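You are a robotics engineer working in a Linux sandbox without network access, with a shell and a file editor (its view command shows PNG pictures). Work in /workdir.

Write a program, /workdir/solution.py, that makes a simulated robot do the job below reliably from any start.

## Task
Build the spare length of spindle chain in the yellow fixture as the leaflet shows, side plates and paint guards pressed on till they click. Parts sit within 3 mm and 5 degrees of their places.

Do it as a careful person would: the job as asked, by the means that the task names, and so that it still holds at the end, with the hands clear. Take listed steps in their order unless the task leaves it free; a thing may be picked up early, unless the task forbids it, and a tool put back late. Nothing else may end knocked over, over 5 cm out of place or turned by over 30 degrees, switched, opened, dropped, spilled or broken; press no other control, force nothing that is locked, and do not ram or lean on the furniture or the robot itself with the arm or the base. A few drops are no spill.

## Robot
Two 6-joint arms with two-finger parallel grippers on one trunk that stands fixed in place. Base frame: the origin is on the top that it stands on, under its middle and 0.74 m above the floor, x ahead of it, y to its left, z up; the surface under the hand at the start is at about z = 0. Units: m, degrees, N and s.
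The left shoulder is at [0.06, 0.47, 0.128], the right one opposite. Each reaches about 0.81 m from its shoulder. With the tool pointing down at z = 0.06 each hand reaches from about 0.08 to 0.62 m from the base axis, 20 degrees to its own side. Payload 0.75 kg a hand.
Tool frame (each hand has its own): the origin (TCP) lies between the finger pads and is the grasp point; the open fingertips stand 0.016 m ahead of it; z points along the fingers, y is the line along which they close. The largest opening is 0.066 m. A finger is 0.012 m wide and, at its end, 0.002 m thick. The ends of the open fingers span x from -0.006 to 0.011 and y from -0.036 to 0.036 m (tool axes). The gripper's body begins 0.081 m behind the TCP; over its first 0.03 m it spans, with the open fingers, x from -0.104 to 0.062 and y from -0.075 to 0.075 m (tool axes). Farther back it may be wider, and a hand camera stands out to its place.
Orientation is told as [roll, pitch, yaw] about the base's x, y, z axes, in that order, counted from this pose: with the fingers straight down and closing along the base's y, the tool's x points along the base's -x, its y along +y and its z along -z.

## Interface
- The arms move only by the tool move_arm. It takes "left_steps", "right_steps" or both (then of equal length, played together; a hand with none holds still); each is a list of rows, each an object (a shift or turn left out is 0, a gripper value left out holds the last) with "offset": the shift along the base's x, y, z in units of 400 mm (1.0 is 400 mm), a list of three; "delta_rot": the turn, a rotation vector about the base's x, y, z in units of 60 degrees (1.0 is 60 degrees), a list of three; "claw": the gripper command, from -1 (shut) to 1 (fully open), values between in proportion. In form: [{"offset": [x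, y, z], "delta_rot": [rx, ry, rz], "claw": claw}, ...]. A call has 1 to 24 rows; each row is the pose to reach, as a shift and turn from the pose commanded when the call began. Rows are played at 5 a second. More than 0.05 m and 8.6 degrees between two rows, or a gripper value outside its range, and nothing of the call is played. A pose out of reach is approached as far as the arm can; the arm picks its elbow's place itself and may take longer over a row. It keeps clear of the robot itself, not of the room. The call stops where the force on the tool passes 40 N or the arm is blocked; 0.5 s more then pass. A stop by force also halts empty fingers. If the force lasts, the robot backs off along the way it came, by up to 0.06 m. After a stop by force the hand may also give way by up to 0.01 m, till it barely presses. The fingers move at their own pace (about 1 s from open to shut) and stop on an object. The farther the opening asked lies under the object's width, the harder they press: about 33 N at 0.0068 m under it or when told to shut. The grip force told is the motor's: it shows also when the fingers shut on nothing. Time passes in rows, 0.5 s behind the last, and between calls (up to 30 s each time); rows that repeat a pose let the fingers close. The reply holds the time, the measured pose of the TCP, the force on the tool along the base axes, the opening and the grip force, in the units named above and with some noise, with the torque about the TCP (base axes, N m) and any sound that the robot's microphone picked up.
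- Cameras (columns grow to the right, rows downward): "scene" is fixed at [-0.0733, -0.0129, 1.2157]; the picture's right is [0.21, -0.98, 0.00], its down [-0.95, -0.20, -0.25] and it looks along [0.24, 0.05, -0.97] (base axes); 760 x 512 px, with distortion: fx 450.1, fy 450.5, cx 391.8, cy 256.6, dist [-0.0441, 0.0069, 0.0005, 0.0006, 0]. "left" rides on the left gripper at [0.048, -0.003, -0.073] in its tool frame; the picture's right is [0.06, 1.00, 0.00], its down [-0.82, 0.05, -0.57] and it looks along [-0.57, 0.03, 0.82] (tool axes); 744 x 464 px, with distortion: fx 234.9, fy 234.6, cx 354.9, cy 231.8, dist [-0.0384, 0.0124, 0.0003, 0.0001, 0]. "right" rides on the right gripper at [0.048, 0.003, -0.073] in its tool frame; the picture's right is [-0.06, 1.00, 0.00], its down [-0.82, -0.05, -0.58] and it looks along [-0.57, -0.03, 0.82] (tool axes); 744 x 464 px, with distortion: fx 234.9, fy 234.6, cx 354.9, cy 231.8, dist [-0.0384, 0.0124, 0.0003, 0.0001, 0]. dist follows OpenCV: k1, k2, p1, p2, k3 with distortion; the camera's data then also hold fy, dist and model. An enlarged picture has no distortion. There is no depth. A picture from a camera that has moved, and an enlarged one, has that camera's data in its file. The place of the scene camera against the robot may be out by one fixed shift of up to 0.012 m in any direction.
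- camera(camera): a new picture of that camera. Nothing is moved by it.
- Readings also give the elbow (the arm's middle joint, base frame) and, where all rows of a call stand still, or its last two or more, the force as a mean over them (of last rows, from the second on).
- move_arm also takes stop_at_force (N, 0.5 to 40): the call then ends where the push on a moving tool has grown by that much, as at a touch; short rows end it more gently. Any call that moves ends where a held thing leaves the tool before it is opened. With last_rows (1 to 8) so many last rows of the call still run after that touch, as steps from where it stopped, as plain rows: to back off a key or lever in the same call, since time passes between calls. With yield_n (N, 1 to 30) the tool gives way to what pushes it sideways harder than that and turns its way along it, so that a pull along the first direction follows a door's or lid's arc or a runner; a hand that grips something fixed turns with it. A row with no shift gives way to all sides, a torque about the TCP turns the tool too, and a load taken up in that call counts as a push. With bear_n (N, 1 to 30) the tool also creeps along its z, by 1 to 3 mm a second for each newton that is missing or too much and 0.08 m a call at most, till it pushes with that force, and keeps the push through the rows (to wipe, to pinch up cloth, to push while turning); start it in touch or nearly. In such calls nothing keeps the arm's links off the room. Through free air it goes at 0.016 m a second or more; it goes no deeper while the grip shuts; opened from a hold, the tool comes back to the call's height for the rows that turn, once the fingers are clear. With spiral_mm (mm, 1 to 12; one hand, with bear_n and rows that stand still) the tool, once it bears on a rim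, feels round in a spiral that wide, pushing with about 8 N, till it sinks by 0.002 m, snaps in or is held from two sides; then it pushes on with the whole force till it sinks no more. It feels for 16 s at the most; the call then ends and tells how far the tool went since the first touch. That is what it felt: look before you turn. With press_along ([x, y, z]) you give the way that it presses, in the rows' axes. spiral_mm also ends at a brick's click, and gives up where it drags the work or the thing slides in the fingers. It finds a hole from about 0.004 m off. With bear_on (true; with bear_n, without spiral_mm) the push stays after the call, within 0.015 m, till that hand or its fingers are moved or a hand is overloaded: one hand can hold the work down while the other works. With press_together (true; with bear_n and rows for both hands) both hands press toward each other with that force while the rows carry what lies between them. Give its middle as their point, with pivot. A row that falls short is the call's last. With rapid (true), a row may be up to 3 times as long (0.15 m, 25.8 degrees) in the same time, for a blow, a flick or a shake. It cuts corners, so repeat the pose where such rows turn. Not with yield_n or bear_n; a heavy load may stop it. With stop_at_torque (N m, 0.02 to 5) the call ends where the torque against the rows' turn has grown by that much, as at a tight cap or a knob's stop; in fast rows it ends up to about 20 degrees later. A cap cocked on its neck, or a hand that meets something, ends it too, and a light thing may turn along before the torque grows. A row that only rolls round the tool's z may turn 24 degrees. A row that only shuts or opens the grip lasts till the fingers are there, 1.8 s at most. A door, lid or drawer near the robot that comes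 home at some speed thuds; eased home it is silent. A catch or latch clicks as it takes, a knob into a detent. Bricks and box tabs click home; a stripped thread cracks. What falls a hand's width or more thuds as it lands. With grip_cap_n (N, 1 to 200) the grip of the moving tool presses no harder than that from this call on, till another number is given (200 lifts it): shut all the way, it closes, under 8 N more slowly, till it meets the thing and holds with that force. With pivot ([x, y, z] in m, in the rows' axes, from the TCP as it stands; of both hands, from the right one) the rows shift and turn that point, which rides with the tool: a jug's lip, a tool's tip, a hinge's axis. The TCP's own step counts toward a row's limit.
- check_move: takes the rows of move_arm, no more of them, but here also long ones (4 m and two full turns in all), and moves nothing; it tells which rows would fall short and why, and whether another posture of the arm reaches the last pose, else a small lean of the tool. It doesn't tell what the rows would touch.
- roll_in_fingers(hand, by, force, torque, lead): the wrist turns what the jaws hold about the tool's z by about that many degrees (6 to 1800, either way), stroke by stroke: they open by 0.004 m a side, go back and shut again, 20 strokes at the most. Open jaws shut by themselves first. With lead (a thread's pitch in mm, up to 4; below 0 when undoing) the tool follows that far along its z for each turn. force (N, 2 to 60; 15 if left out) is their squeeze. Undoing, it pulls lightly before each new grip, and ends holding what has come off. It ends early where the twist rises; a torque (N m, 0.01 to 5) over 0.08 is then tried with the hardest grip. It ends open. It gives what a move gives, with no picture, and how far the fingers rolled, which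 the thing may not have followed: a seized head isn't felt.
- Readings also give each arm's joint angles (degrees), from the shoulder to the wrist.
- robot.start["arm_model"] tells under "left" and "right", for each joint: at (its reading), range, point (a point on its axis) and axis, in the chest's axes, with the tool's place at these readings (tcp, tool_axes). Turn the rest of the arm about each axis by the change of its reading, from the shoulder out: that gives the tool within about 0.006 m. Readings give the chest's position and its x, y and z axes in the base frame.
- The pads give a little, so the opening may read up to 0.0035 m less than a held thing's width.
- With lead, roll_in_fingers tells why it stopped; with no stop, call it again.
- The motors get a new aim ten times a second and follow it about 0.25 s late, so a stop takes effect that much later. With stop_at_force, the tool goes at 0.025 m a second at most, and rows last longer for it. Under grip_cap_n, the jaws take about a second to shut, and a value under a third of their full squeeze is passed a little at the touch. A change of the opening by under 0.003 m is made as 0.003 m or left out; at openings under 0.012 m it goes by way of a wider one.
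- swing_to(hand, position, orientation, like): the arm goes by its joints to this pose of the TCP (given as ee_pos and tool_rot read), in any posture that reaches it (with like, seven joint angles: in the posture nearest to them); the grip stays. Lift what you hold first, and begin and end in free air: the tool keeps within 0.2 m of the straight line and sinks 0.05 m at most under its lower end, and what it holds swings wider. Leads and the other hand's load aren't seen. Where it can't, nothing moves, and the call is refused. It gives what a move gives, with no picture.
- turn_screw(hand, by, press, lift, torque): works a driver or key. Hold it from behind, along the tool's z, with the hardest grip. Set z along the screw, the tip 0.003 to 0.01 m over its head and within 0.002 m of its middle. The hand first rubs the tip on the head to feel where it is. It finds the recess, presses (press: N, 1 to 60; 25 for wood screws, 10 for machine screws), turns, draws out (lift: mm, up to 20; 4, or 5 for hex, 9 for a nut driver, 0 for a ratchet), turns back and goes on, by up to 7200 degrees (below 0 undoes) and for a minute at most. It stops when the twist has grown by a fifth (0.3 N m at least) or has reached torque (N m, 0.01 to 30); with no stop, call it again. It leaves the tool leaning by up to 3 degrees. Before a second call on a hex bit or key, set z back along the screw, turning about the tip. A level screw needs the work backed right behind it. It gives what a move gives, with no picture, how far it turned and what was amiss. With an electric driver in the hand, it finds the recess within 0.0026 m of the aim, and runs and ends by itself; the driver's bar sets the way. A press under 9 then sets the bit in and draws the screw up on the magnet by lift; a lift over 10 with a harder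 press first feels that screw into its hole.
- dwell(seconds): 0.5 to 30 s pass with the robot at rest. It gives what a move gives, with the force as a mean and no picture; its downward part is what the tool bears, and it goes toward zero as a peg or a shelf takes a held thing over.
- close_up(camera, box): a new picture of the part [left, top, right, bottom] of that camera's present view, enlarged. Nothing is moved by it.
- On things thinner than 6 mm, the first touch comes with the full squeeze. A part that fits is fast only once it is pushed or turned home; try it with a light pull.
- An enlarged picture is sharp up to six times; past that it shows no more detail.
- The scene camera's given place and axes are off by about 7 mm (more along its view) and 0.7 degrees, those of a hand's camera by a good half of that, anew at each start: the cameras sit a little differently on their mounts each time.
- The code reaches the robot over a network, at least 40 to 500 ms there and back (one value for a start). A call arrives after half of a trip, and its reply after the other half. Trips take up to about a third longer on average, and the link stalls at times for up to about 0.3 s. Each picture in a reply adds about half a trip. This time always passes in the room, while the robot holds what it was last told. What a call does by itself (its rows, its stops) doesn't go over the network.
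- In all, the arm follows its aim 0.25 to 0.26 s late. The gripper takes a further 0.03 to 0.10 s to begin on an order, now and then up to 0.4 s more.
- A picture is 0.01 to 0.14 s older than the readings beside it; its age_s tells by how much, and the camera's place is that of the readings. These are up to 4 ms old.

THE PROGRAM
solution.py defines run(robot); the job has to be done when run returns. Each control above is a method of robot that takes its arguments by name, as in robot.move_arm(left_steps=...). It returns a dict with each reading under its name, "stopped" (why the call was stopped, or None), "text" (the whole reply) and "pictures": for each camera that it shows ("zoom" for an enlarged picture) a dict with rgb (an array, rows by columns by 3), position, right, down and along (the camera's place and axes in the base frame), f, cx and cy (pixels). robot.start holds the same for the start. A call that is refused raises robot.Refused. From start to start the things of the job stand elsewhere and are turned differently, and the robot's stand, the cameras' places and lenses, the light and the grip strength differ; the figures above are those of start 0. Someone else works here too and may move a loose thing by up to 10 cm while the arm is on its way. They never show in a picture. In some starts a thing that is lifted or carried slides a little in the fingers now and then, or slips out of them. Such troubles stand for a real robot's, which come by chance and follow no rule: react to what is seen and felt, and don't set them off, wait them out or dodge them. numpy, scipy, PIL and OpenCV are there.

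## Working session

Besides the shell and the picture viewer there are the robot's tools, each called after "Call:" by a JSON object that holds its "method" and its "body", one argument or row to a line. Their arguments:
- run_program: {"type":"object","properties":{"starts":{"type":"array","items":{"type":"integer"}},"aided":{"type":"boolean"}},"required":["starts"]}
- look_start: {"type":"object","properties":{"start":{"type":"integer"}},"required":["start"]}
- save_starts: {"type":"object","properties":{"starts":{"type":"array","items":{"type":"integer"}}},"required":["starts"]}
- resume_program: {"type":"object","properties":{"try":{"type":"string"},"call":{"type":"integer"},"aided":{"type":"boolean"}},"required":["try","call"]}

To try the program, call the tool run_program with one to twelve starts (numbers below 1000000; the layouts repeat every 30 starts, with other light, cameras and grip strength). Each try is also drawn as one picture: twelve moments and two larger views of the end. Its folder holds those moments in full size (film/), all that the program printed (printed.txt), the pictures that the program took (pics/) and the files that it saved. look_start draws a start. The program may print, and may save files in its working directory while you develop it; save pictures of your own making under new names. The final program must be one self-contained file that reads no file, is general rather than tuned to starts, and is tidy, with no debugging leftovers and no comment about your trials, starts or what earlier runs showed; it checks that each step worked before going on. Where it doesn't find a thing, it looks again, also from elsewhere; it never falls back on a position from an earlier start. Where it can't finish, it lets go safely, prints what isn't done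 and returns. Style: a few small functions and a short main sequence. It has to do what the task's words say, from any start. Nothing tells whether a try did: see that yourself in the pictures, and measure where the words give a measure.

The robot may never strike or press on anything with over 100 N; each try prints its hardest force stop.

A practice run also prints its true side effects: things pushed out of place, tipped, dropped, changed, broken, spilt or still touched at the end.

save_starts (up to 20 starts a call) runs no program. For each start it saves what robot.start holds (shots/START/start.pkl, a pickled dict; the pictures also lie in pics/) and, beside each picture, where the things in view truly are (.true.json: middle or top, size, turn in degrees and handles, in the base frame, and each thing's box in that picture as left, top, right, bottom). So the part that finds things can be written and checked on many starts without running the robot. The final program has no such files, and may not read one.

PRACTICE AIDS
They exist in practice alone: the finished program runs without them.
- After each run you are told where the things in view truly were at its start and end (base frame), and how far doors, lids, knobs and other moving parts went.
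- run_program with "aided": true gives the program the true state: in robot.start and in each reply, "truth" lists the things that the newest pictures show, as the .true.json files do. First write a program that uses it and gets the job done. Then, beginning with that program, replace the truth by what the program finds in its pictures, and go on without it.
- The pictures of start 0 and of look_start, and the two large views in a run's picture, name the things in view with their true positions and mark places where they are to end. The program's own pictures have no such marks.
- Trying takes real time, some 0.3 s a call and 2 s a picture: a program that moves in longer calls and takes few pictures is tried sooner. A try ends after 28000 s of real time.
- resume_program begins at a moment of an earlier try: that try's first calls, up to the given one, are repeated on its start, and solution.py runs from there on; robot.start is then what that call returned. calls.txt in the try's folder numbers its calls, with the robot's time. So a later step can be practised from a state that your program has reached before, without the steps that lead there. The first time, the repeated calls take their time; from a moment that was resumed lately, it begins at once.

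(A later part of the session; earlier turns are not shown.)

```bash
cd /workdir && cat src/c_see.py && cat src/j_main.py
```

```text
from b_parts import *
# ---------------------------------------------------------------- seeing

CELL = 2 * MM
TABLE = np.stack(np.meshgrid(np.arange(-0.06, 0.72, CELL), np.arange(-0.38, 0.6, CELL), [0.0], indexing='ij'), -1)[:, :, 0]


class View:
    """A picture from a hand's camera."""

    def __init__(self, picture, hand, close=False):
        self.hand, self.fingers, self.close = hand, finger_solids(hand.gap), close
        self.joints = joints_for(hand.shoulder, camera_pose(picture) @ inv(hand.told_mount))
        self.f = np.array([picture['f'], picture.get('fy', picture['f'])])
        self.centre = np.array([picture['cx'], picture['cy']])
        self.dist = np.asarray(picture.get('dist', np.zeros(5)), float)
        self.size = np.array(picture['rgb'].shape[1::-1])
        self.colour = cv2.GaussianBlur(picture['rgb'].astype(np.float32), (0, 0), 0.7) + 12

    def camera(self):
        return self.hand.camera(self.joints)

    def tone(self, solid):
        """A solid's tone; close to the hand, which shades them, light things may look like anything."""
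        return CHROME if solid.tone is None or self.close and solid.tone is LIGHT else solid.tone

    def project(self, points):
        """Pixels of points given in the camera's frame."""
        xy = points[..., :2] / np.maximum(points[..., 2:], 1e-3)
        r2 = np.minimum((xy ** 2).sum(-1, keepdims=True), 4)
        k1, k2, p1, p2, _ = self.dist
        skew = 2 * xy * (xy @ [p2, p1])[..., None] + r2 * [p2, p1]
        return (xy * (1 + k1 * r2 + k2 * r2 ** 2) + skew) * self.f + self.centre

    def shows(self, points):
        """Which points of the camera's frame lie in the picture and clear of the fingers."""
        pixels, mount = self.project(points), self.hand.mount()
        seen = ((pixels >= 2) & (pixels < self.size - 3)).all(-1) & (points[:, 2] > 0.02)
        for solid in self.fingers:
            seen[seen] = solid.met(apply(mount, points[seen]), mount[:3, 3], 0.7 * MM) > 1
        return seen

    @cached_property
    def likeness(self):
        """Maps of how dark, white and yellow the picture is against the table's colour."""
        spots = apply(inv(self.camera()), TABLE[::5, ::5].reshape(-1, 3))
        d = np.log(self.colour / np.median(sample(self.colour, self.project(spots[self.shows(spots)])[None])[0], axis=0))
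        yellow = expit((d @ np.float32(YELLOW) - 0.5) / 0.1)
        dark = expit(np.maximum((d[..., 2] - d[..., 1] - 0.1) / 0.015, (-d.mean(2) - 0.8) / 0.1)) * (1 - yellow)
        white = expit((d[..., 0] - d[..., 1] - 0.05) / 0.012) * (1 - dark - yellow)
        return np.dstack([dark, white, yellow])

    def without(self, things):
        """The same view, with what these things account for taken out of its likeness maps."""
        view, masks, eye = copy(self), np.zeros((3, *self.size[::-1]), np.uint8), inv(self.camera())
        for thing, (mask, tone) in product(things, zip(masks, (DARK, LIGHT, YELLOW))):
            for solid in thing.kind.solids:
                points = apply(eye @ thing.pose, solid.points)
                if solid.tone is tone and points[:, 2].min() > 0.02:
                    cv2.fillConvexPoly(mask, cv2.convexHull(self.project(points).astype(np.int32)), 1)
        view.likeness = self.likeness * (1 - cv2.dilate(np.dstack(masks), np.ones((7, 7), np.uint8)))
        return view


def sample(image, pixels):
    return cv2.remap(image, pixels.astype(np.float32), None, cv2.INTER_LINEAR, borderMode=cv2.BORDER_REPLICATE)


def camera_pose(picture):
    axes = np.c_[picture['right'], picture['down'], picture['along']]
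    return pose(picture['position'], Rotation.from_matrix(axes).as_rotvec())


def outline(view, solids, T, cover=(), spacing=6):
    """Visible edge points of solids at T in the camera's frame: points, pixels, normals and tones.

    Edges between like colours are left out. cover lists what else may hide the solids, as pairs of
    solids and their pose in the camera's frame."""
    eye, found = inv(T)[:3, 3], []
    for solid in solids:
        if solid.tone is not None:
            ends = solid.edges(eye)
            lengths = norm(np.diff(view.project(apply(T, ends)), axis=1)[:, 0], axis=1).clip(1e-6, 1500)
            total = np.r_[0, np.cumsum(lengths)]
            s = np.arange(spacing / 2, total[-1], spacing)
            k = np.searchsorted(total, s) - 1
            way = ends[k, 1] - ends[k, 0]
            points = ends[k, 0] + way * ((s - total[k]) / lengths[k])[:, None]
            out = np.cross(way, points - eye)
            out *= np.sign(((points - solid.middle) * out).sum(1))[:, None]
            found.append(np.c_[points, unit(way), unit(out), np.tile(view.tone(solid), (len(k), 1))])
    E = np.concatenate(found)
    E = E[view.shows(apply(T, E[:, :3]))]
    beside, nearest, behind = apply(T, E[:, :3] + 0.1 * MM * E[:, 6:9]), np.full(len(E), np.inf), np.zeros((len(E), 3))
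    for others, place in [(solids, T), *cover]:
        points, origin = apply(inv(place), beside), inv(place)[:3, 3]
        for solid in others:
            share = solid.met(points, origin)
            behind[share < nearest], nearest = view.tone(solid), np.minimum(share, nearest)
    seen = (nearest > 0.997) & ((E[:, 9:] != behind).any(1) | (nearest > 1.02) & ~behind.any(1))
    E, behind = E[seen], behind[seen]
    pixels, ahead, beyond = (view.project(apply(T, E[:, :3] + d * 1e-4)) for d in (0, E[:, 3:6], E[:, 6:9]))
    normals = unit(ahead - pixels) @ [[0, 1], [-1, 0]]
    normals *= np.sign((normals * (beyond - pixels)).sum(1))[:, None]
    return E[:, :3], pixels, normals, (E[:, 9:] - behind) * E[:, 9:].any(1)[:, None]


def edge_strength(view, pixels, normals, tones, reach):
    """How much each place along the normals looks like the expected edge, from 0 to 1."""
    s = np.arange(-reach, reach + 1)
    line = pixels[:, None] + s[:, None] * normals[:, None]
    across = (normals @ [[0, 1], [-1, 0]])[:, None]
    colour = sum(sample(view.colour, line + k * across) for k in (-2, 0, 2))
    step = -2.5 * gaussian_filter1d(colour, 1.0, axis=1, order=1) / gaussian_filter1d(colour, 12.0, axis=1, truncate=2)
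    contrast = np.where(tones.any(1)[:, None], (step * tones[:, None]).sum(2), 0.6 * norm(step, axis=2))
    contrast = np.maximum(contrast - 0.01, 0)
    around = np.maximum(cv2.dilate(contrast, np.ones((1, 7), np.uint8)), 1e-6)
    return s, (contrast / around) ** 4 * around / (around + 0.08)


def fit(views, solids, T, spread, reach, cover=(), frame=np.eye(4)):
    """Moves solids from the pose T till their edges lie on those in the pictures.

    spread is the expected error of T along and about the axes of frame, a pose on the solids.
    reach holds the distances within which edges are sought, pass by pass. Returns the pose,
    the share of edge points that were met and the weight of the evidence (6 x 6)."""
    def moved(x):
        return T @ frame @ pose(x[..., :3], x[..., 3:]) @ inv(frame)

    x, prior, eyes = np.zeros(6), np.diag(1 / np.square(spread)), [inv(view.camera()) for view in views]
    for distance in reach:
        lines = []
        for view, eye in zip(views, eyes):
            points, pixels, normals, tones = outline(view, solids, eye @ moved(x), [(s, eye @ at) for s, at in cover])
            if len(points) > 5:
                nudged = view.project(np.array([apply(eye @ M, points) for M in moved(x + 1e-6 * np.eye(6))]))
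                scale = view.f[0] / np.median(apply(eye @ moved(x), points)[:, 2])
                lines.append((((nudged - pixels) * normals).sum(2).T * 1e6,
                              *edge_strength(view, pixels, normals, tones, max(4, int(distance * scale)))))
        if not lines:
            return T, 0.0, 0 * prior
        dx = np.zeros(6)
        for shrink in np.repeat(0.6 * 0.7 ** np.arange(5), 3):
            A, b, met = prior.copy(), -prior @ x, []
            for J, s, strength in lines:
                width = max(1.0, shrink * s[-1])
                w = strength * np.exp(-0.5 * ((s - (J @ dx)[:, None]) / width) ** 2)
                mass = w.sum(1)
                trust = mass / (mass + 0.3) / (6 * width ** 2)
                A += J.T @ (J * trust[:, None])
                b += J.T @ (trust * (w @ s) / (mass + 1e-9))
                met.append(w.max(1))
            dx = np.linalg.solve(A, b)
        x = x + dx
    return moved(x), np.concatenate(met).mean(), A - prior


def best_fit(views, solids, guesses, spread, reach, cover=(), frame=np.eye(4)):
    """The best of the fits from several guesses; the first one wins a near tie."""
    fits = [fit(views, solids, T, spread, reach, cover, frame) for T in guesses]
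    return fits[np.argmax([score + 0.04 * (k == 0) for k, (_, score, _) in enumerate(fits)])]


def nearby(T, distance):
    """A pose, and the same shifted to six sides."""
    return [T] + [pose(distance * turn[:3, 0]) @ T for turn in spins(6)]


def fit_askew(views, kind, T, cover):
    """The pose of a part near T that may lean any way, and the share of its edge points that were met."""
    for angle in (14 * DEG, 9 * DEG):
        guesses = [T @ pose(kind.middle, angle * way) @ pose(-kind.middle) for way in (0 * X, X, -X, Y, -Y)]
        T, score, _ = best_fit(views, kind.solids, guesses, [6 * MM] * 3 + [0.1] * 3, np.array([9, 5, 2, 1]) * MM, cover, pose(kind.middle))
    return T, score


def top_view(views, height):
    """The likeness maps of all views laid on a level plane; where none sees it, they are undecided."""
    layers = []
    for view in views:
        camera = view.camera()
        points = apply(inv(camera), TABLE + height * Z)
        seen = norm(points, axis=2) < 1.9 * camera[2, 3]
        seen[seen] = view.shows(points[seen])
        layers.append(np.where(seen[..., None], sample(view.likeness, view.project(points)), np.float32(2)))
    layers = np.sort(layers, axis=0)
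    count = (layers < 2).sum(0, keepdims=True)
    middle = sum(np.take_along_axis(layers, k, 0)[0] for k in (np.maximum(count - 1, 0) // 2, count // 2)) / 2
    return np.where(count[0], middle, np.float32(0.3))


def template(kind, T):
    """The footprint of a thing at T as two filters: its inside, and a ring around it."""
    half = int(norm(apply(T, kind.points)[:, :2], axis=1).max() / CELL) + 6
    inside = np.zeros((2 * half + 1,) * 2, np.uint8)
    for solid in kind.solids:
        if solid.tone is kind.tone:
            corners = np.round((apply(T, solid.points)[:, 1::-1] / CELL + half) * 16).astype(np.int32)
            cv2.fillConvexPoly(inside, cv2.convexHull(corners), 1, shift=4)
    away = cv2.distanceTransform(1 - inside, cv2.DIST_L2, 3)
    ring = (away > 1) & (away < 5)
    if kind is LEAFLET:
        ahead = (np.moveaxis(np.indices(inside.shape), 0, -1) - half) @ T[:2, 0] * CELL
        inside, ring = inside * (ahead < 0.02), ring & (ahead < 0.02)
    return [(mask / mask.sum()).astype(np.float32) for mask in (inside, ring)]


def matches(top, kind, rest, allowed, count):
    """The poses whose footprints match the top view best, within the allowed cells."""
    like = top @ np.float32(kind.shades)
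    rest = pose(-(apply(rest, kind.middle) * (1, 1, 0) * (kind is not LEAFLET))) @ rest
    size = norm(kind.points, axis=1).max()
    turns = spins(int(np.clip(size / 1.2 / MM, 24, 120))) @ rest
    around = 1 - (like + top.sum(2)) / 2
    scores = np.array([cv2.filter2D(like, -1, inside) + cv2.filter2D(around, -1, ring) - 1
                       for inside, ring in (template(kind, T) for T in turns)])
    best, found = scores.max(0) * allowed, []
    while len(found) < count and best.max() > 0.25:
        at = np.unravel_index(best.argmax(), best.shape)
        found.append(pose(TABLE[at]) @ turns[scores[:, at[0], at[1]].argmax()])
        best[norm(TABLE - TABLE[at], axis=2) < 0.028] = 0
    return found


def agreement(views, kind, T, cover=()):
    """How well the pictures show the thing's colour inside its outline and not outside, up to 1."""
    steps = []
    for view in views:
        eye = inv(view.camera())
        _, pixels, normals, tones = outline(view, kind.solids, eye @ T, [(s, eye @ at) for s, at in cover], 3)
        own = tones @ kind.tone > 0.5
        if own.any():
            inner, outer = sample(view.likeness, pixels[own] + np.array([-2, 2])[:, None, None] * normals[own]) @ kind.shades
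            steps.append(inner - outer)
    return np.concatenate(steps).mean() if steps else 0.0


def level_frame(kind, T):
    """The frame on a thing at T that has its middle and the base's axes."""
    return inv(T) @ pose(apply(T, kind.middle))
from i_set import *
# ---------------------------------------------------------------- the job


def foreseen(cell):
    """The cell as it will be when only the guards are left."""
    later = copy(cell)
    later.things = ([thing for thing in cell.things if thing.kind in (FIXTURE, GUARD, *STANDS) or thing.seat is not None]
                    + [Thing(step.kind, T) for step in LEAFLET_STEPS[:-1] for T in cell.seats(step)])
    return later


def move_aside(cell, later, things, goals, limit):
    """Lays one of the things where it is easier to take; tells whether there was a way to."""
    plan = min((find_detour(cell, later, thing, goals, limit) for thing in things), key=lambda plan: plan.cost, default=Plan())
    if plan.hand:
        take(cell, plan)
        lay_down(cell, plan.hand, plan.goal)
    return bool(plan.hand)


def free_a_guard(cell):
    """Moves a guard that the chain would box in; tells whether there was one."""
    later = foreseen(cell)
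    boxed = [guard for guard in cell.all(GUARD) if best_plan(later, [guard], [guard.pose], GUARD.holds + GUARD.spare).cost > AWKWARD]
    return move_aside(cell, later, boxed, cell.seats(LEAFLET_STEPS[-1]), AWKWARD)


def turn_over(cell, plate):
    """Takes a side plate off again and topples it onto its other face; tells whether there was a way to."""
    plan = best_plan(cell, [plate], free_places(cell, plate, ON_END), SIDE_PLATE.holds + SIDE_PLATE.spare)
    if plan.hand:
        plate.seat = None
        take(cell, plan)
        lay_down(cell, plan.hand, plan.goal)
    return bool(plan.hand)


def advance(cell, step):
    """Does the next thing that a step of the leaflet needs. A plate that will not click after a fall may be upside down."""
    for thing in cell.all(step.kind):
        if thing.seat is not None and thing.loose:
            suspect = step.kind is SIDE_PLATE and step.kind in cell.upset and cell.doubt >= 1
            return suspect and turn_over(cell, thing) or press(cell, thing)
    if step.kind in cell.missing() or not all(cell.all(kind) for kind in STANDS):
        survey(cell)
    things = cell.next_parts(step.kind)
    if not things:
        raise Trouble(f'a {step.kind.name} is not to be found')
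    if step.kind is not GUARD and free_a_guard(cell):
        return
    plan = best_plan(cell, things, cell.seats(step), step.kind.holds)
    if plan.cost > AWKWARD and move_aside(cell, cell, things, cell.seats(step), plan.cost - 2):
        return
    if not plan.hand:
        cell.lose(things[0])
        raise Trouble(f'no hand can bring a {step.kind.name} to its place')
    take(cell, plan)
    set_in(cell, plan.hand, step, plan.goal)


def recover(cell):
    """Lifts the hands clear, lays down what they still hold and takes them to their rests."""
    for hand in cell.hands:
        if hand.held:
            hand.set_gap(0)
            if hand.gap < 2 * MM:
                cell.lose(hand.held)
                hand.held = None
        if clearance(hand, cell.obstacles(hand), hand.joints()[None], hand.gap)[0] < 0.02:
            hand.lift(0.04)
        if hand.held:
            put_away(cell, hand)
    for hand in cell.hands[::-1]:
        cell.rest(hand)


def persist(cell, done, action, tries=12):
    """Repeats an action till its work is done, recovering from what goes wrong; tells whether it was done."""
    failed = False
    while tries > 0 and not done():
        dump(cell, 'cell%d.pkl' % cell.hands[0].robot.n)  #DEV
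        try:
            if failed:
                recover(cell)
            failed = False
            action()
            cell.doubt = 0.0
        except (Trouble, ValueError, cell.hands[0].robot.Refused) as trouble:
            print('Trying again:', trouble)
            note('TROUBLE', trouble, '' if isinstance(trouble, Trouble) else traceback.format_exc())  #DEV
            failed, cell.doubt = True, min(cell.doubt + 0.5, 3)
        tries -= 1 if failed else 0.15
    return done()


def left_to_do(cell, step):
    return len(step.places) - sum(not thing.loose for thing in cell.all(step.kind))


def run(robot):
    robot = start(robot)  #DEV
    cell = Cell(robot)
    cell = resumed(robot) or cell  #DEV
    if persist(cell, lambda: cell.fixture, lambda: survey(cell), 1.5):
        for step in LEAFLET_STEPS:
            if not persist(cell, lambda: not left_to_do(cell, step), lambda: advance(cell, step)):
                break
    persist(cell, lambda: all(not hand.held and cell.resting(hand) for hand in cell.hands), lambda: recover(cell), 4)
    undone = [f'{left_to_do(cell, step)} x {step.kind.name}' for step in LEAFLET_STEPS if left_to_do(cell, step)]
    print('Not done: ' + ', '.join(undone) if undone else 'The chain is built.')
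```

```bash
cd /workdir && cat src/f_cell.py src/h_take.py
```

```text
from e_plan import *
# ---------------------------------------------------------------- the work place

# Tool places, turns about the vertical and tilts from which the table is looked over; the first is the arm's rest.
VIEWPOINTS = {'left': [((0.31, 0.38, 0.26), 0, 0), ((0.26, 0.14, 0.25), 0, -12), ((0.20, 0.20, 0.25), 180, 5), ((0.27, 0.15, 0.21), -90, 10),
                       ((0.37, 0.22, 0.25), 0, 0), ((0.26, 0.22, 0.24), 80, -15)],
              'right': [((0.30, -0.47, 0.26), 0, 0), ((0.27, -0.10, 0.25), 0, -12), ((0.20, -0.12, 0.25), 180, 5), ((0.27, -0.13, 0.21), 90, 10),
                        ((0.40, -0.12, 0.26), 0, 12)]}
SIGHTING_FLOOR = np.diag(np.square([0.3 * MM] * 3 + [0.1 * DEG] * 3))


def tool_pose(place, yaw, tilt):
    return pose(place, yaw * DEG * Z) @ pose(turn=-tilt * DEG * Y) @ DOWN


class Thing:
    """seat is a part's pose on the fixture once it has been set in; it is loose till nothing more is to be done to it."""

    def __init__(self, kind, T):
        self.kind, self.pose, self.seat, self.loose = kind, T, None, True

    def middle(self):
        return apply(self.pose, self.kind.middle)


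class Cell:
    """The robot and what is known of the things around it.

    vacated lists the kinds and poses of parts that are gone from there, upset the kinds of which one was lost.
    doubt grows while a step keeps failing, and lets chance into the choice of a way."""

    def __init__(self, robot):
        self.hands = [Hand(robot, side) for side in ('left', 'right')]
        self.fixture, self.things, self.sightings, self.fences, self.border = None, [], [], [], None
        self.vacated, self.upset, self.doubt = [], [], 0.0

    def other(self, hand):
        return self.hands[hand is self.hands[0]]

    def all(self, kind):
        return [thing for thing in self.things if thing.kind is kind]

    def free(self, kind):
        return [thing for thing in self.all(kind) if thing.seat is None]

    def next_parts(self, kind):
        """The parts to choose from; one that lies astray on the fixture comes first."""
        astray = [thing for thing in self.free(kind) if (abs(apply(inv(self.fixture.pose), thing.middle())[:2]) < (0.15, 0.03)).all()]
        return astray or self.free(kind)

    def seated(self):
        return [thing for thing in self.things if thing.seat is not None]

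    def missing(self):
        return [kind for kind in NEEDED if len(self.all(kind)) < NEEDED[kind]]

    def lose(self, thing):
        self.things.remove(thing)
        self.upset.append(thing.kind)

    def seats(self, step):
        """The poses that a step of the leaflet has still to fill."""
        taken = [thing.seat[0, 3] for thing in self.all(step.kind) if thing.seat is not None]
        return [self.fixture.pose @ pose((u * MM, 0, step.height * MM)) for u in step.places if all(abs(u * MM - t) > 0.01 for t in taken)]

    def cover(self):
        """The tall things, which may hide others."""
        return [(thing.kind.solids, thing.pose) for thing in self.things if thing.kind in SPINDLES]

    def standing(self, without=()):
        """The boxes of all that stands on the table."""
        return ROOM + self.fences + [(thing.pose, thing.kind.boxes) for thing in self.things if thing not in without]

    def obstacles(self, hand, without=None, arms=True):
        unseen = [] if all(self.all(kind) for kind in STANDS) else UNSEEN
        return Obstacles(TOP + self.standing((without, hand.held)) + unseen + (arm_boxes(self.other(hand)) if arms else []))

    def move(self, hand, goal, gap=None):
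        """Takes the tool to the goal on a clear way, the other arm having gone to its rest."""
        self.rest(self.other(hand))
        self.travel(hand, goal, gap)

    def resting(self, hand):
        return norm(hand.miss(tool_pose(*VIEWPOINTS[hand.side][0]), np.zeros(3))) < 0.05

    def rest(self, hand):
        if not self.resting(hand):
            self.travel(hand, tool_pose(*VIEWPOINTS[hand.side][0]))

    def travel(self, hand, goal, gap=None):
        hand.lag = np.zeros(6)
        slid = [hand.in_hand, hand.in_hand @ pose(-0.015 * Z)] if hand.held else []
        load = np.concatenate([np.zeros((0, 4))] + [balls_of(hand.held.kind, T) for T in slid])
        hand.play(find_path(hand, self.obstacles(hand), joints_for(hand.shoulder, goal), max(hand.gap, gap or 0), load), gap)

    def sight(self, view, T, weight):
        """Notes where a view shows the fixture."""
        self.sightings.append((view.hand, view.joints, inv(view.camera()) @ T, inv(inv(weight + 1e-3 * np.eye(6)) + SIGHTING_FLOOR)))

    def calibrate(self, rounds=3):
        """Finds the arms' errors and the fixture's place that explain all sightings best."""
        x = np.r_[twist(self.fixture.pose)[[0, 1, 5]], self.hands[0].errors, self.hands[1].errors]
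        prior = np.diag(np.r_[0.0, 0, 0, ARM_SPREAD ** -2, ARM_SPREAD ** -2])
        for _ in range(rounds):
            trials = x + 1e-6 * np.eye(len(x) + 1, len(x), -1)
            fixtures, A, b = pose(trials[:, :3] * (1, 1, 0), trials[:, :3] * Z), prior.copy(), -prior @ x
            for hand, read, seen, weight in self.sightings:
                errors = np.split(trials[:, 3:], 2, axis=1)[self.hands.index(hand)]
                misses = twist(inv(hand.camera(read, errors) @ seen) @ fixtures)
                J, W = (misses[1:] - misses[0]).T * 1e6, weight / (1 + misses[0] @ weight @ misses[0] / 12)
                A, b = A + J.T @ W @ J, b - J.T @ W @ misses[0]
            x = x + np.linalg.solve(A, b)
        self.fixture.pose = pose(x[:3] * (1, 1, 0), x[:3] * Z)
        self.hands[0].errors, self.hands[1].errors = np.split(x[3:], 2)
        for thing in self.seated():
            thing.pose = self.fixture.pose @ thing.seat


def find_fingertips(hand):
    """Sets where the camera sits on the hand from a picture of the open fingers, if that shows them well."""
    view = hand.look(apply(hand.tool(), np.array([(0, -58, 16), (0, 58, 16), (25, 0, 16), (-15, 0, 0)]) * MM))
    fingers, view.fingers, tool = view.fingers, [], view.camera() @ inv(hand.mount())
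    guesses = [tool @ pose((x * MM, y * MM, 0)) for x, y in product((0, -7, 7, -14, 14), repeat=2)]
    T, score, _ = best_fit([view], fingers, guesses, [4 * MM] * 3 + [1e-4] * 3, np.array([8, 5, 3, 1]) * MM)
    note('fingertips', hand.side, score, (inv(tool) @ T)[:3, 3] / MM)  #DEV
    if score > 0.42:
        hand.shift = -(inv(tool) @ T)[:3, 3]
from g_find import *
# ---------------------------------------------------------------- taking a part

AWKWARD = 6.0
IN_FINGERS = np.array([2 * MM, 0.7 * MM, 2 * MM, 0.03, 0.06, 0.03])


def efforts(cell, hand, thing, poses, tool, gap):
    """How awkward, tight and blind it is to bring the tool down on a thing at each of the poses; infinite where it can't be done.

    Also returns, for each pose, the one that looks alike and is the easiest."""
    options = np.array(poses)[:, None] @ thing.kind.turns
    tools, heights = options @ tool, np.array([0, 0.012, 0.03, thing.kind.rise])
    level = (abs(tools[..., 2, 1]) < (0.135 if len(thing.kind.turns) > 4 else 0.5)) & (tools[..., 2, 2] < 0.1)
    costs, least, best = np.full(level.shape, np.inf), np.full(len(poses), np.inf), options[:, 0].copy()
    costs[level] = strain(joints_for(hand.shoulder, raised(tools[level], heights[:, None]))).max(0) + 6 * abs(tools[level][:, 2, 1])
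    if np.isfinite(costs).any():
        obstacles = cell.obstacles(hand, thing, arms=False)
        for i, k in zip(*np.unravel_index(costs.argsort(None), costs.shape)):
            if costs[i, k] + 0.1 < least[i]:
                room = clearance(hand, obstacles, joints_for(hand.shoulder, raised(tools[i, k], heights)), gap).min()
                cost = costs[i, k] + 3 * np.exp(-room / (3 * MM)) + 1.5 * hidden(hand, obstacles, tools[i, k], options[i, k, :3, 3])
                if cost < least[i] and room > (0.5 - cell.doubt) * MM:
                    least[i], best[i] = cost, options[i, k]
    return least, best


class Plan:
    """Which hand takes a thing with which hold, and the poses of the thing at the start and at the goal."""

    def __init__(self, cost=np.inf, thing=None, hand=None, hold=None, start=None, goal=None):
        self.cost, self.thing, self.hand, self.hold, self.start, self.goal = cost, thing, hand, hold, start, goal


def best_plan(cell, things, goals, holds, onward=0.0):
    """The easiest way to bring one of the things to one of the goals; onward adds a cost for each goal."""
    best = Plan()
    for hold, hand, thing in product(sorted(holds, key=lambda hold: hold.cost), cell.hands, things):
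        liking = hold.cost + cell.doubt * RANDOM.uniform(-0.5, 0.5)
        if liking + np.min(onward) < best.cost:
            (taking,), (start,) = efforts(cell, hand, thing, [thing.pose], hold.tool, hold.opening)
            if liking + taking + np.min(onward) < best.cost:
                setting, ends = efforts(cell, hand, thing, goals, hold.tool, hold.opening)
                costs = liking + taking + setting + onward
                if costs.min() < best.cost:
                    best = Plan(costs.min(), thing, hand, hold, start, ends[costs.argmin()])
    return best


def free_places(cell, thing, rests, count=120):
    """Poses chosen by chance in which the thing could rest on the table, clear of all else."""
    places = RANDOM.uniform((0.08, cell.border + 0.04, 0), (0.45, 0.4, 0), (10 * count, 3))
    poses = pose(places, np.outer(RANDOM.uniform(-np.pi, np.pi, len(places)), Z)) @ np.array(rests)[RANDOM.integers(len(rests), size=len(places))]
    balls, ground = balls_of(thing.kind, np.eye(4)), Obstacles(cell.standing([thing]))
    rooms = np.array([ground.room(np.c_[apply(T, balls[:, :3]), balls[:, 3]]) for T in poses])
    return poses[rooms > min(0.02, rooms.max() / 2)][:count]


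def stopovers(cell, thing, places, goals, holds, onward=0.0):
    """The places from which a thing is the easiest to bring to one of the goals, and the cost of that."""
    ways = [(hold.cost + np.min(efforts(cell, hand, thing, goals, hold.tool, hold.opening)[0] + onward), hand, hold)
            for hand, hold in product(cell.hands, holds)]
    costs = (cost + efforts(cell, hand, thing, places, hold.tool, hold.opening)[0]
             for cost, hand, hold in sorted(ways, key=lambda way: way[0]) if cost < np.inf)
    costs = np.min([np.full(len(places), np.inf), *islice((row for row in costs if row.min() < np.inf), 4)], axis=0)
    best = costs.argsort()[:25]
    return places[best], costs[best]


def find_detour(cell, later, thing, goals, limit):
    """A plan to lay a thing where it can be taken to one of the goals at a cost under the limit, once the cell is as it will be later.

    One that has fallen over may first have to be laid where it can be stood up."""
    kind, holds = thing.kind, thing.kind.holds + thing.kind.spare
    places = free_places(cell, thing, kind.rests[:1])
    places, costs = stopovers(later, thing, places, goals, [hold for hold in kind.holds if hold.sink or kind is not SIDE_PLATE])
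    costs[costs >= limit] = np.inf
    plan = best_plan(cell, [thing], places, holds, costs)
    if plan.cost < costs.min() + 2 * AWKWARD or len(kind.rests) == 1 or costs.min() == np.inf:
        return plan
    places, costs = stopovers(cell, thing, free_places(cell, thing, kind.rests[1:]), places, holds, costs)
    return min(plan, best_plan(cell, [thing], places, holds, costs + 2), key=lambda plan: plan.cost)


def around(kind, T, margin):
    return np.concatenate([apply(T, kind.points) + d * margin for d in (X, -X, Y, -Y)])


def spot(hand, thing, widely, spread, cover=()):
    """Sets the pose of a thing that should be near from a close picture, and tells whether it is there."""
    view = hand.look(around(thing.kind, thing.pose, (16 if widely else 5) * MM))
    T, score, _ = best_fit([view], thing.kind.solids, nearby(thing.pose, (9 if widely else 3) * MM), spread,
                           np.array((7, 4, 2, 1) if widely else (3, 1.5, 1)) * MM, cover, level_frame(thing.kind, thing.pose))
    note('spot', thing.kind.name, score, view=view, items=[(thing.kind, T)], step=six(inv(thing.pose) @ T))  #DEV
    thing.pose = T if score > 0.3 else thing.pose
    return score > 0.3


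def take(cell, plan):
    """Looks at the thing from above and from close by, grips it and lifts it."""
    hand, thing, hold, kind = plan.hand, plan.thing, plan.hold, plan.thing.kind
    note('TAKE', kind.name, hand.side, (kind.holds + kind.spare).index(hold), plan.cost, thing.middle() * 1000, plan.goal[:3, 3] * 1000)  #DEV
    thing.pose = plan.start
    cell.move(hand, raised(thing.pose @ hold.tool, kind.rise), hold.opening)
    for widely, heights in ((True, (kind.rise - 0.004, 0.012)), (False, (-hold.sink,))):
        if not spot(hand, thing, widely, [5 * MM, 5 * MM, 2 * MM, 0.01, 0.01, 0.1]):
            give_up(cell, plan, f'a {kind.name} is not where it was')
        for height in heights:
            hand.line(raised(thing.pose @ hold.tool, height), 0.012)
    hand.set_gap(0)
    note('gripped', hand.gap * 1000, miss=six(inv(thing.pose @ hold.tool) @ hand.tool()), F=hand.force())  #DEV
    if not hold.width - 4.5 * MM < hand.gap < hold.width + 2 * MM:
        hand.set_gap(hold.opening)
        give_up(cell, plan, f'the fingers missed a {kind.name}')
    hand.held, hand.in_hand = thing, inv(hand.tool()) @ thing.pose
    hand.in_hand[1, 3] -= apply(hand.in_hand, hold.contact)[1]
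    cell.vacated.append((kind, thing.pose))
    hand.lift(kind.rise)
    note('lifted', hand.gap * 1000)  #DEV


def give_up(cell, plan, why):
    """Draws the open fingers back from a thing, which has to be found anew."""
    plan.hand.line(raised(plan.thing.pose @ plan.hold.tool, plan.thing.kind.rise), 0.012)
    cell.lose(plan.thing)
    cell.vacated.append((plan.thing.kind, plan.thing.pose))
    raise Trouble(why)


def let_go(hand):
    thing, hand.held = hand.held, None
    thing.pose = hand.tool() @ hand.in_hand
    hand.set_gap(hand.gap + 9 * MM)
    hand.lift(thing.kind.rise)


def lay_down(cell, hand, goal, drop=0.0):
    """Lays what the hand holds on the table; where the fingers stand out below it, it is let go that much higher.

    A plate that is stood on its edge or end falls flat and has to be found anew."""
    thing = hand.held
    cell.move(hand, raised(goal, drop + thing.kind.rise) @ inv(hand.in_hand))
    find_in_fingers(hand, hand.look(around(thing.kind, hand.part(), 0.02)), (), True)
    hand.line(raised(goal, drop + 8 * MM) @ inv(hand.in_hand), 0.012)
    hand.line(raised(goal, drop - 2 * MM) @ inv(hand.in_hand), 0.004)
    note('laid', F=hand.force(), off=six(inv(goal) @ hand.part()))  #DEV
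    let_go(hand)
    thing.pose = goal
    if thing.kind is SIDE_PLATE and goal[2, 2] < 0.9:
        cell.lose(thing)


def put_away(cell, hand):
    """Lays what the hand holds on the table wherever that is the easiest."""
    for drop in (0.0, 0.008, 0.02):
        places = raised(free_places(cell, hand.held, hand.held.kind.rests), drop)
        costs, places = efforts(cell, hand, hand.held, places, inv(hand.in_hand), hand.gap + 9 * MM)
        if costs.min() < np.inf:
            return lay_down(cell, hand, raised(places[costs.argmin()], -drop), drop)
    raise Trouble(f'no place to lay a {hand.held.kind.name} down')


def find_in_fingers(hand, view, cover, widely):
    """Sets the pose of the held part in the fingers, in which it may have slid or turned."""
    if hand.gap < 2 * MM:
        raise Trouble(f'a {hand.held.kind.name} has slipped out of the fingers')
    tool, kind, tips = hand.tool(), hand.held.kind, hand.tool() @ pose(10 * MM * Z)
    guesses = [hand.part()]
    if widely:
        guesses += [raised(hand.part(), -drop * MM) for drop in range(7, 55 if kind in SPINDLES else 8, 9)]
        guesses += [tips @ pose(turn=turn * DEG * Y) @ inv(tips) @ hand.part() for turn in (-14, 14)]
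    spread, reach = IN_FINGERS * (1 + widely), np.array((6, 3, 1.5, 1) if widely else (3, 1.5, 1)) * MM
    T, score, _ = best_fit([view], kind.solids, guesses, spread, reach, cover, inv(hand.part()) @ tips)
    note('  in fingers', score, six(inv(tool) @ T @ inv(hand.in_hand)), hand.gap * 1000)  #DEV
    if score > 0.28:
        hand.in_hand = inv(tool) @ T
    elif not widely:
        find_in_fingers(hand, view, cover, True)
```

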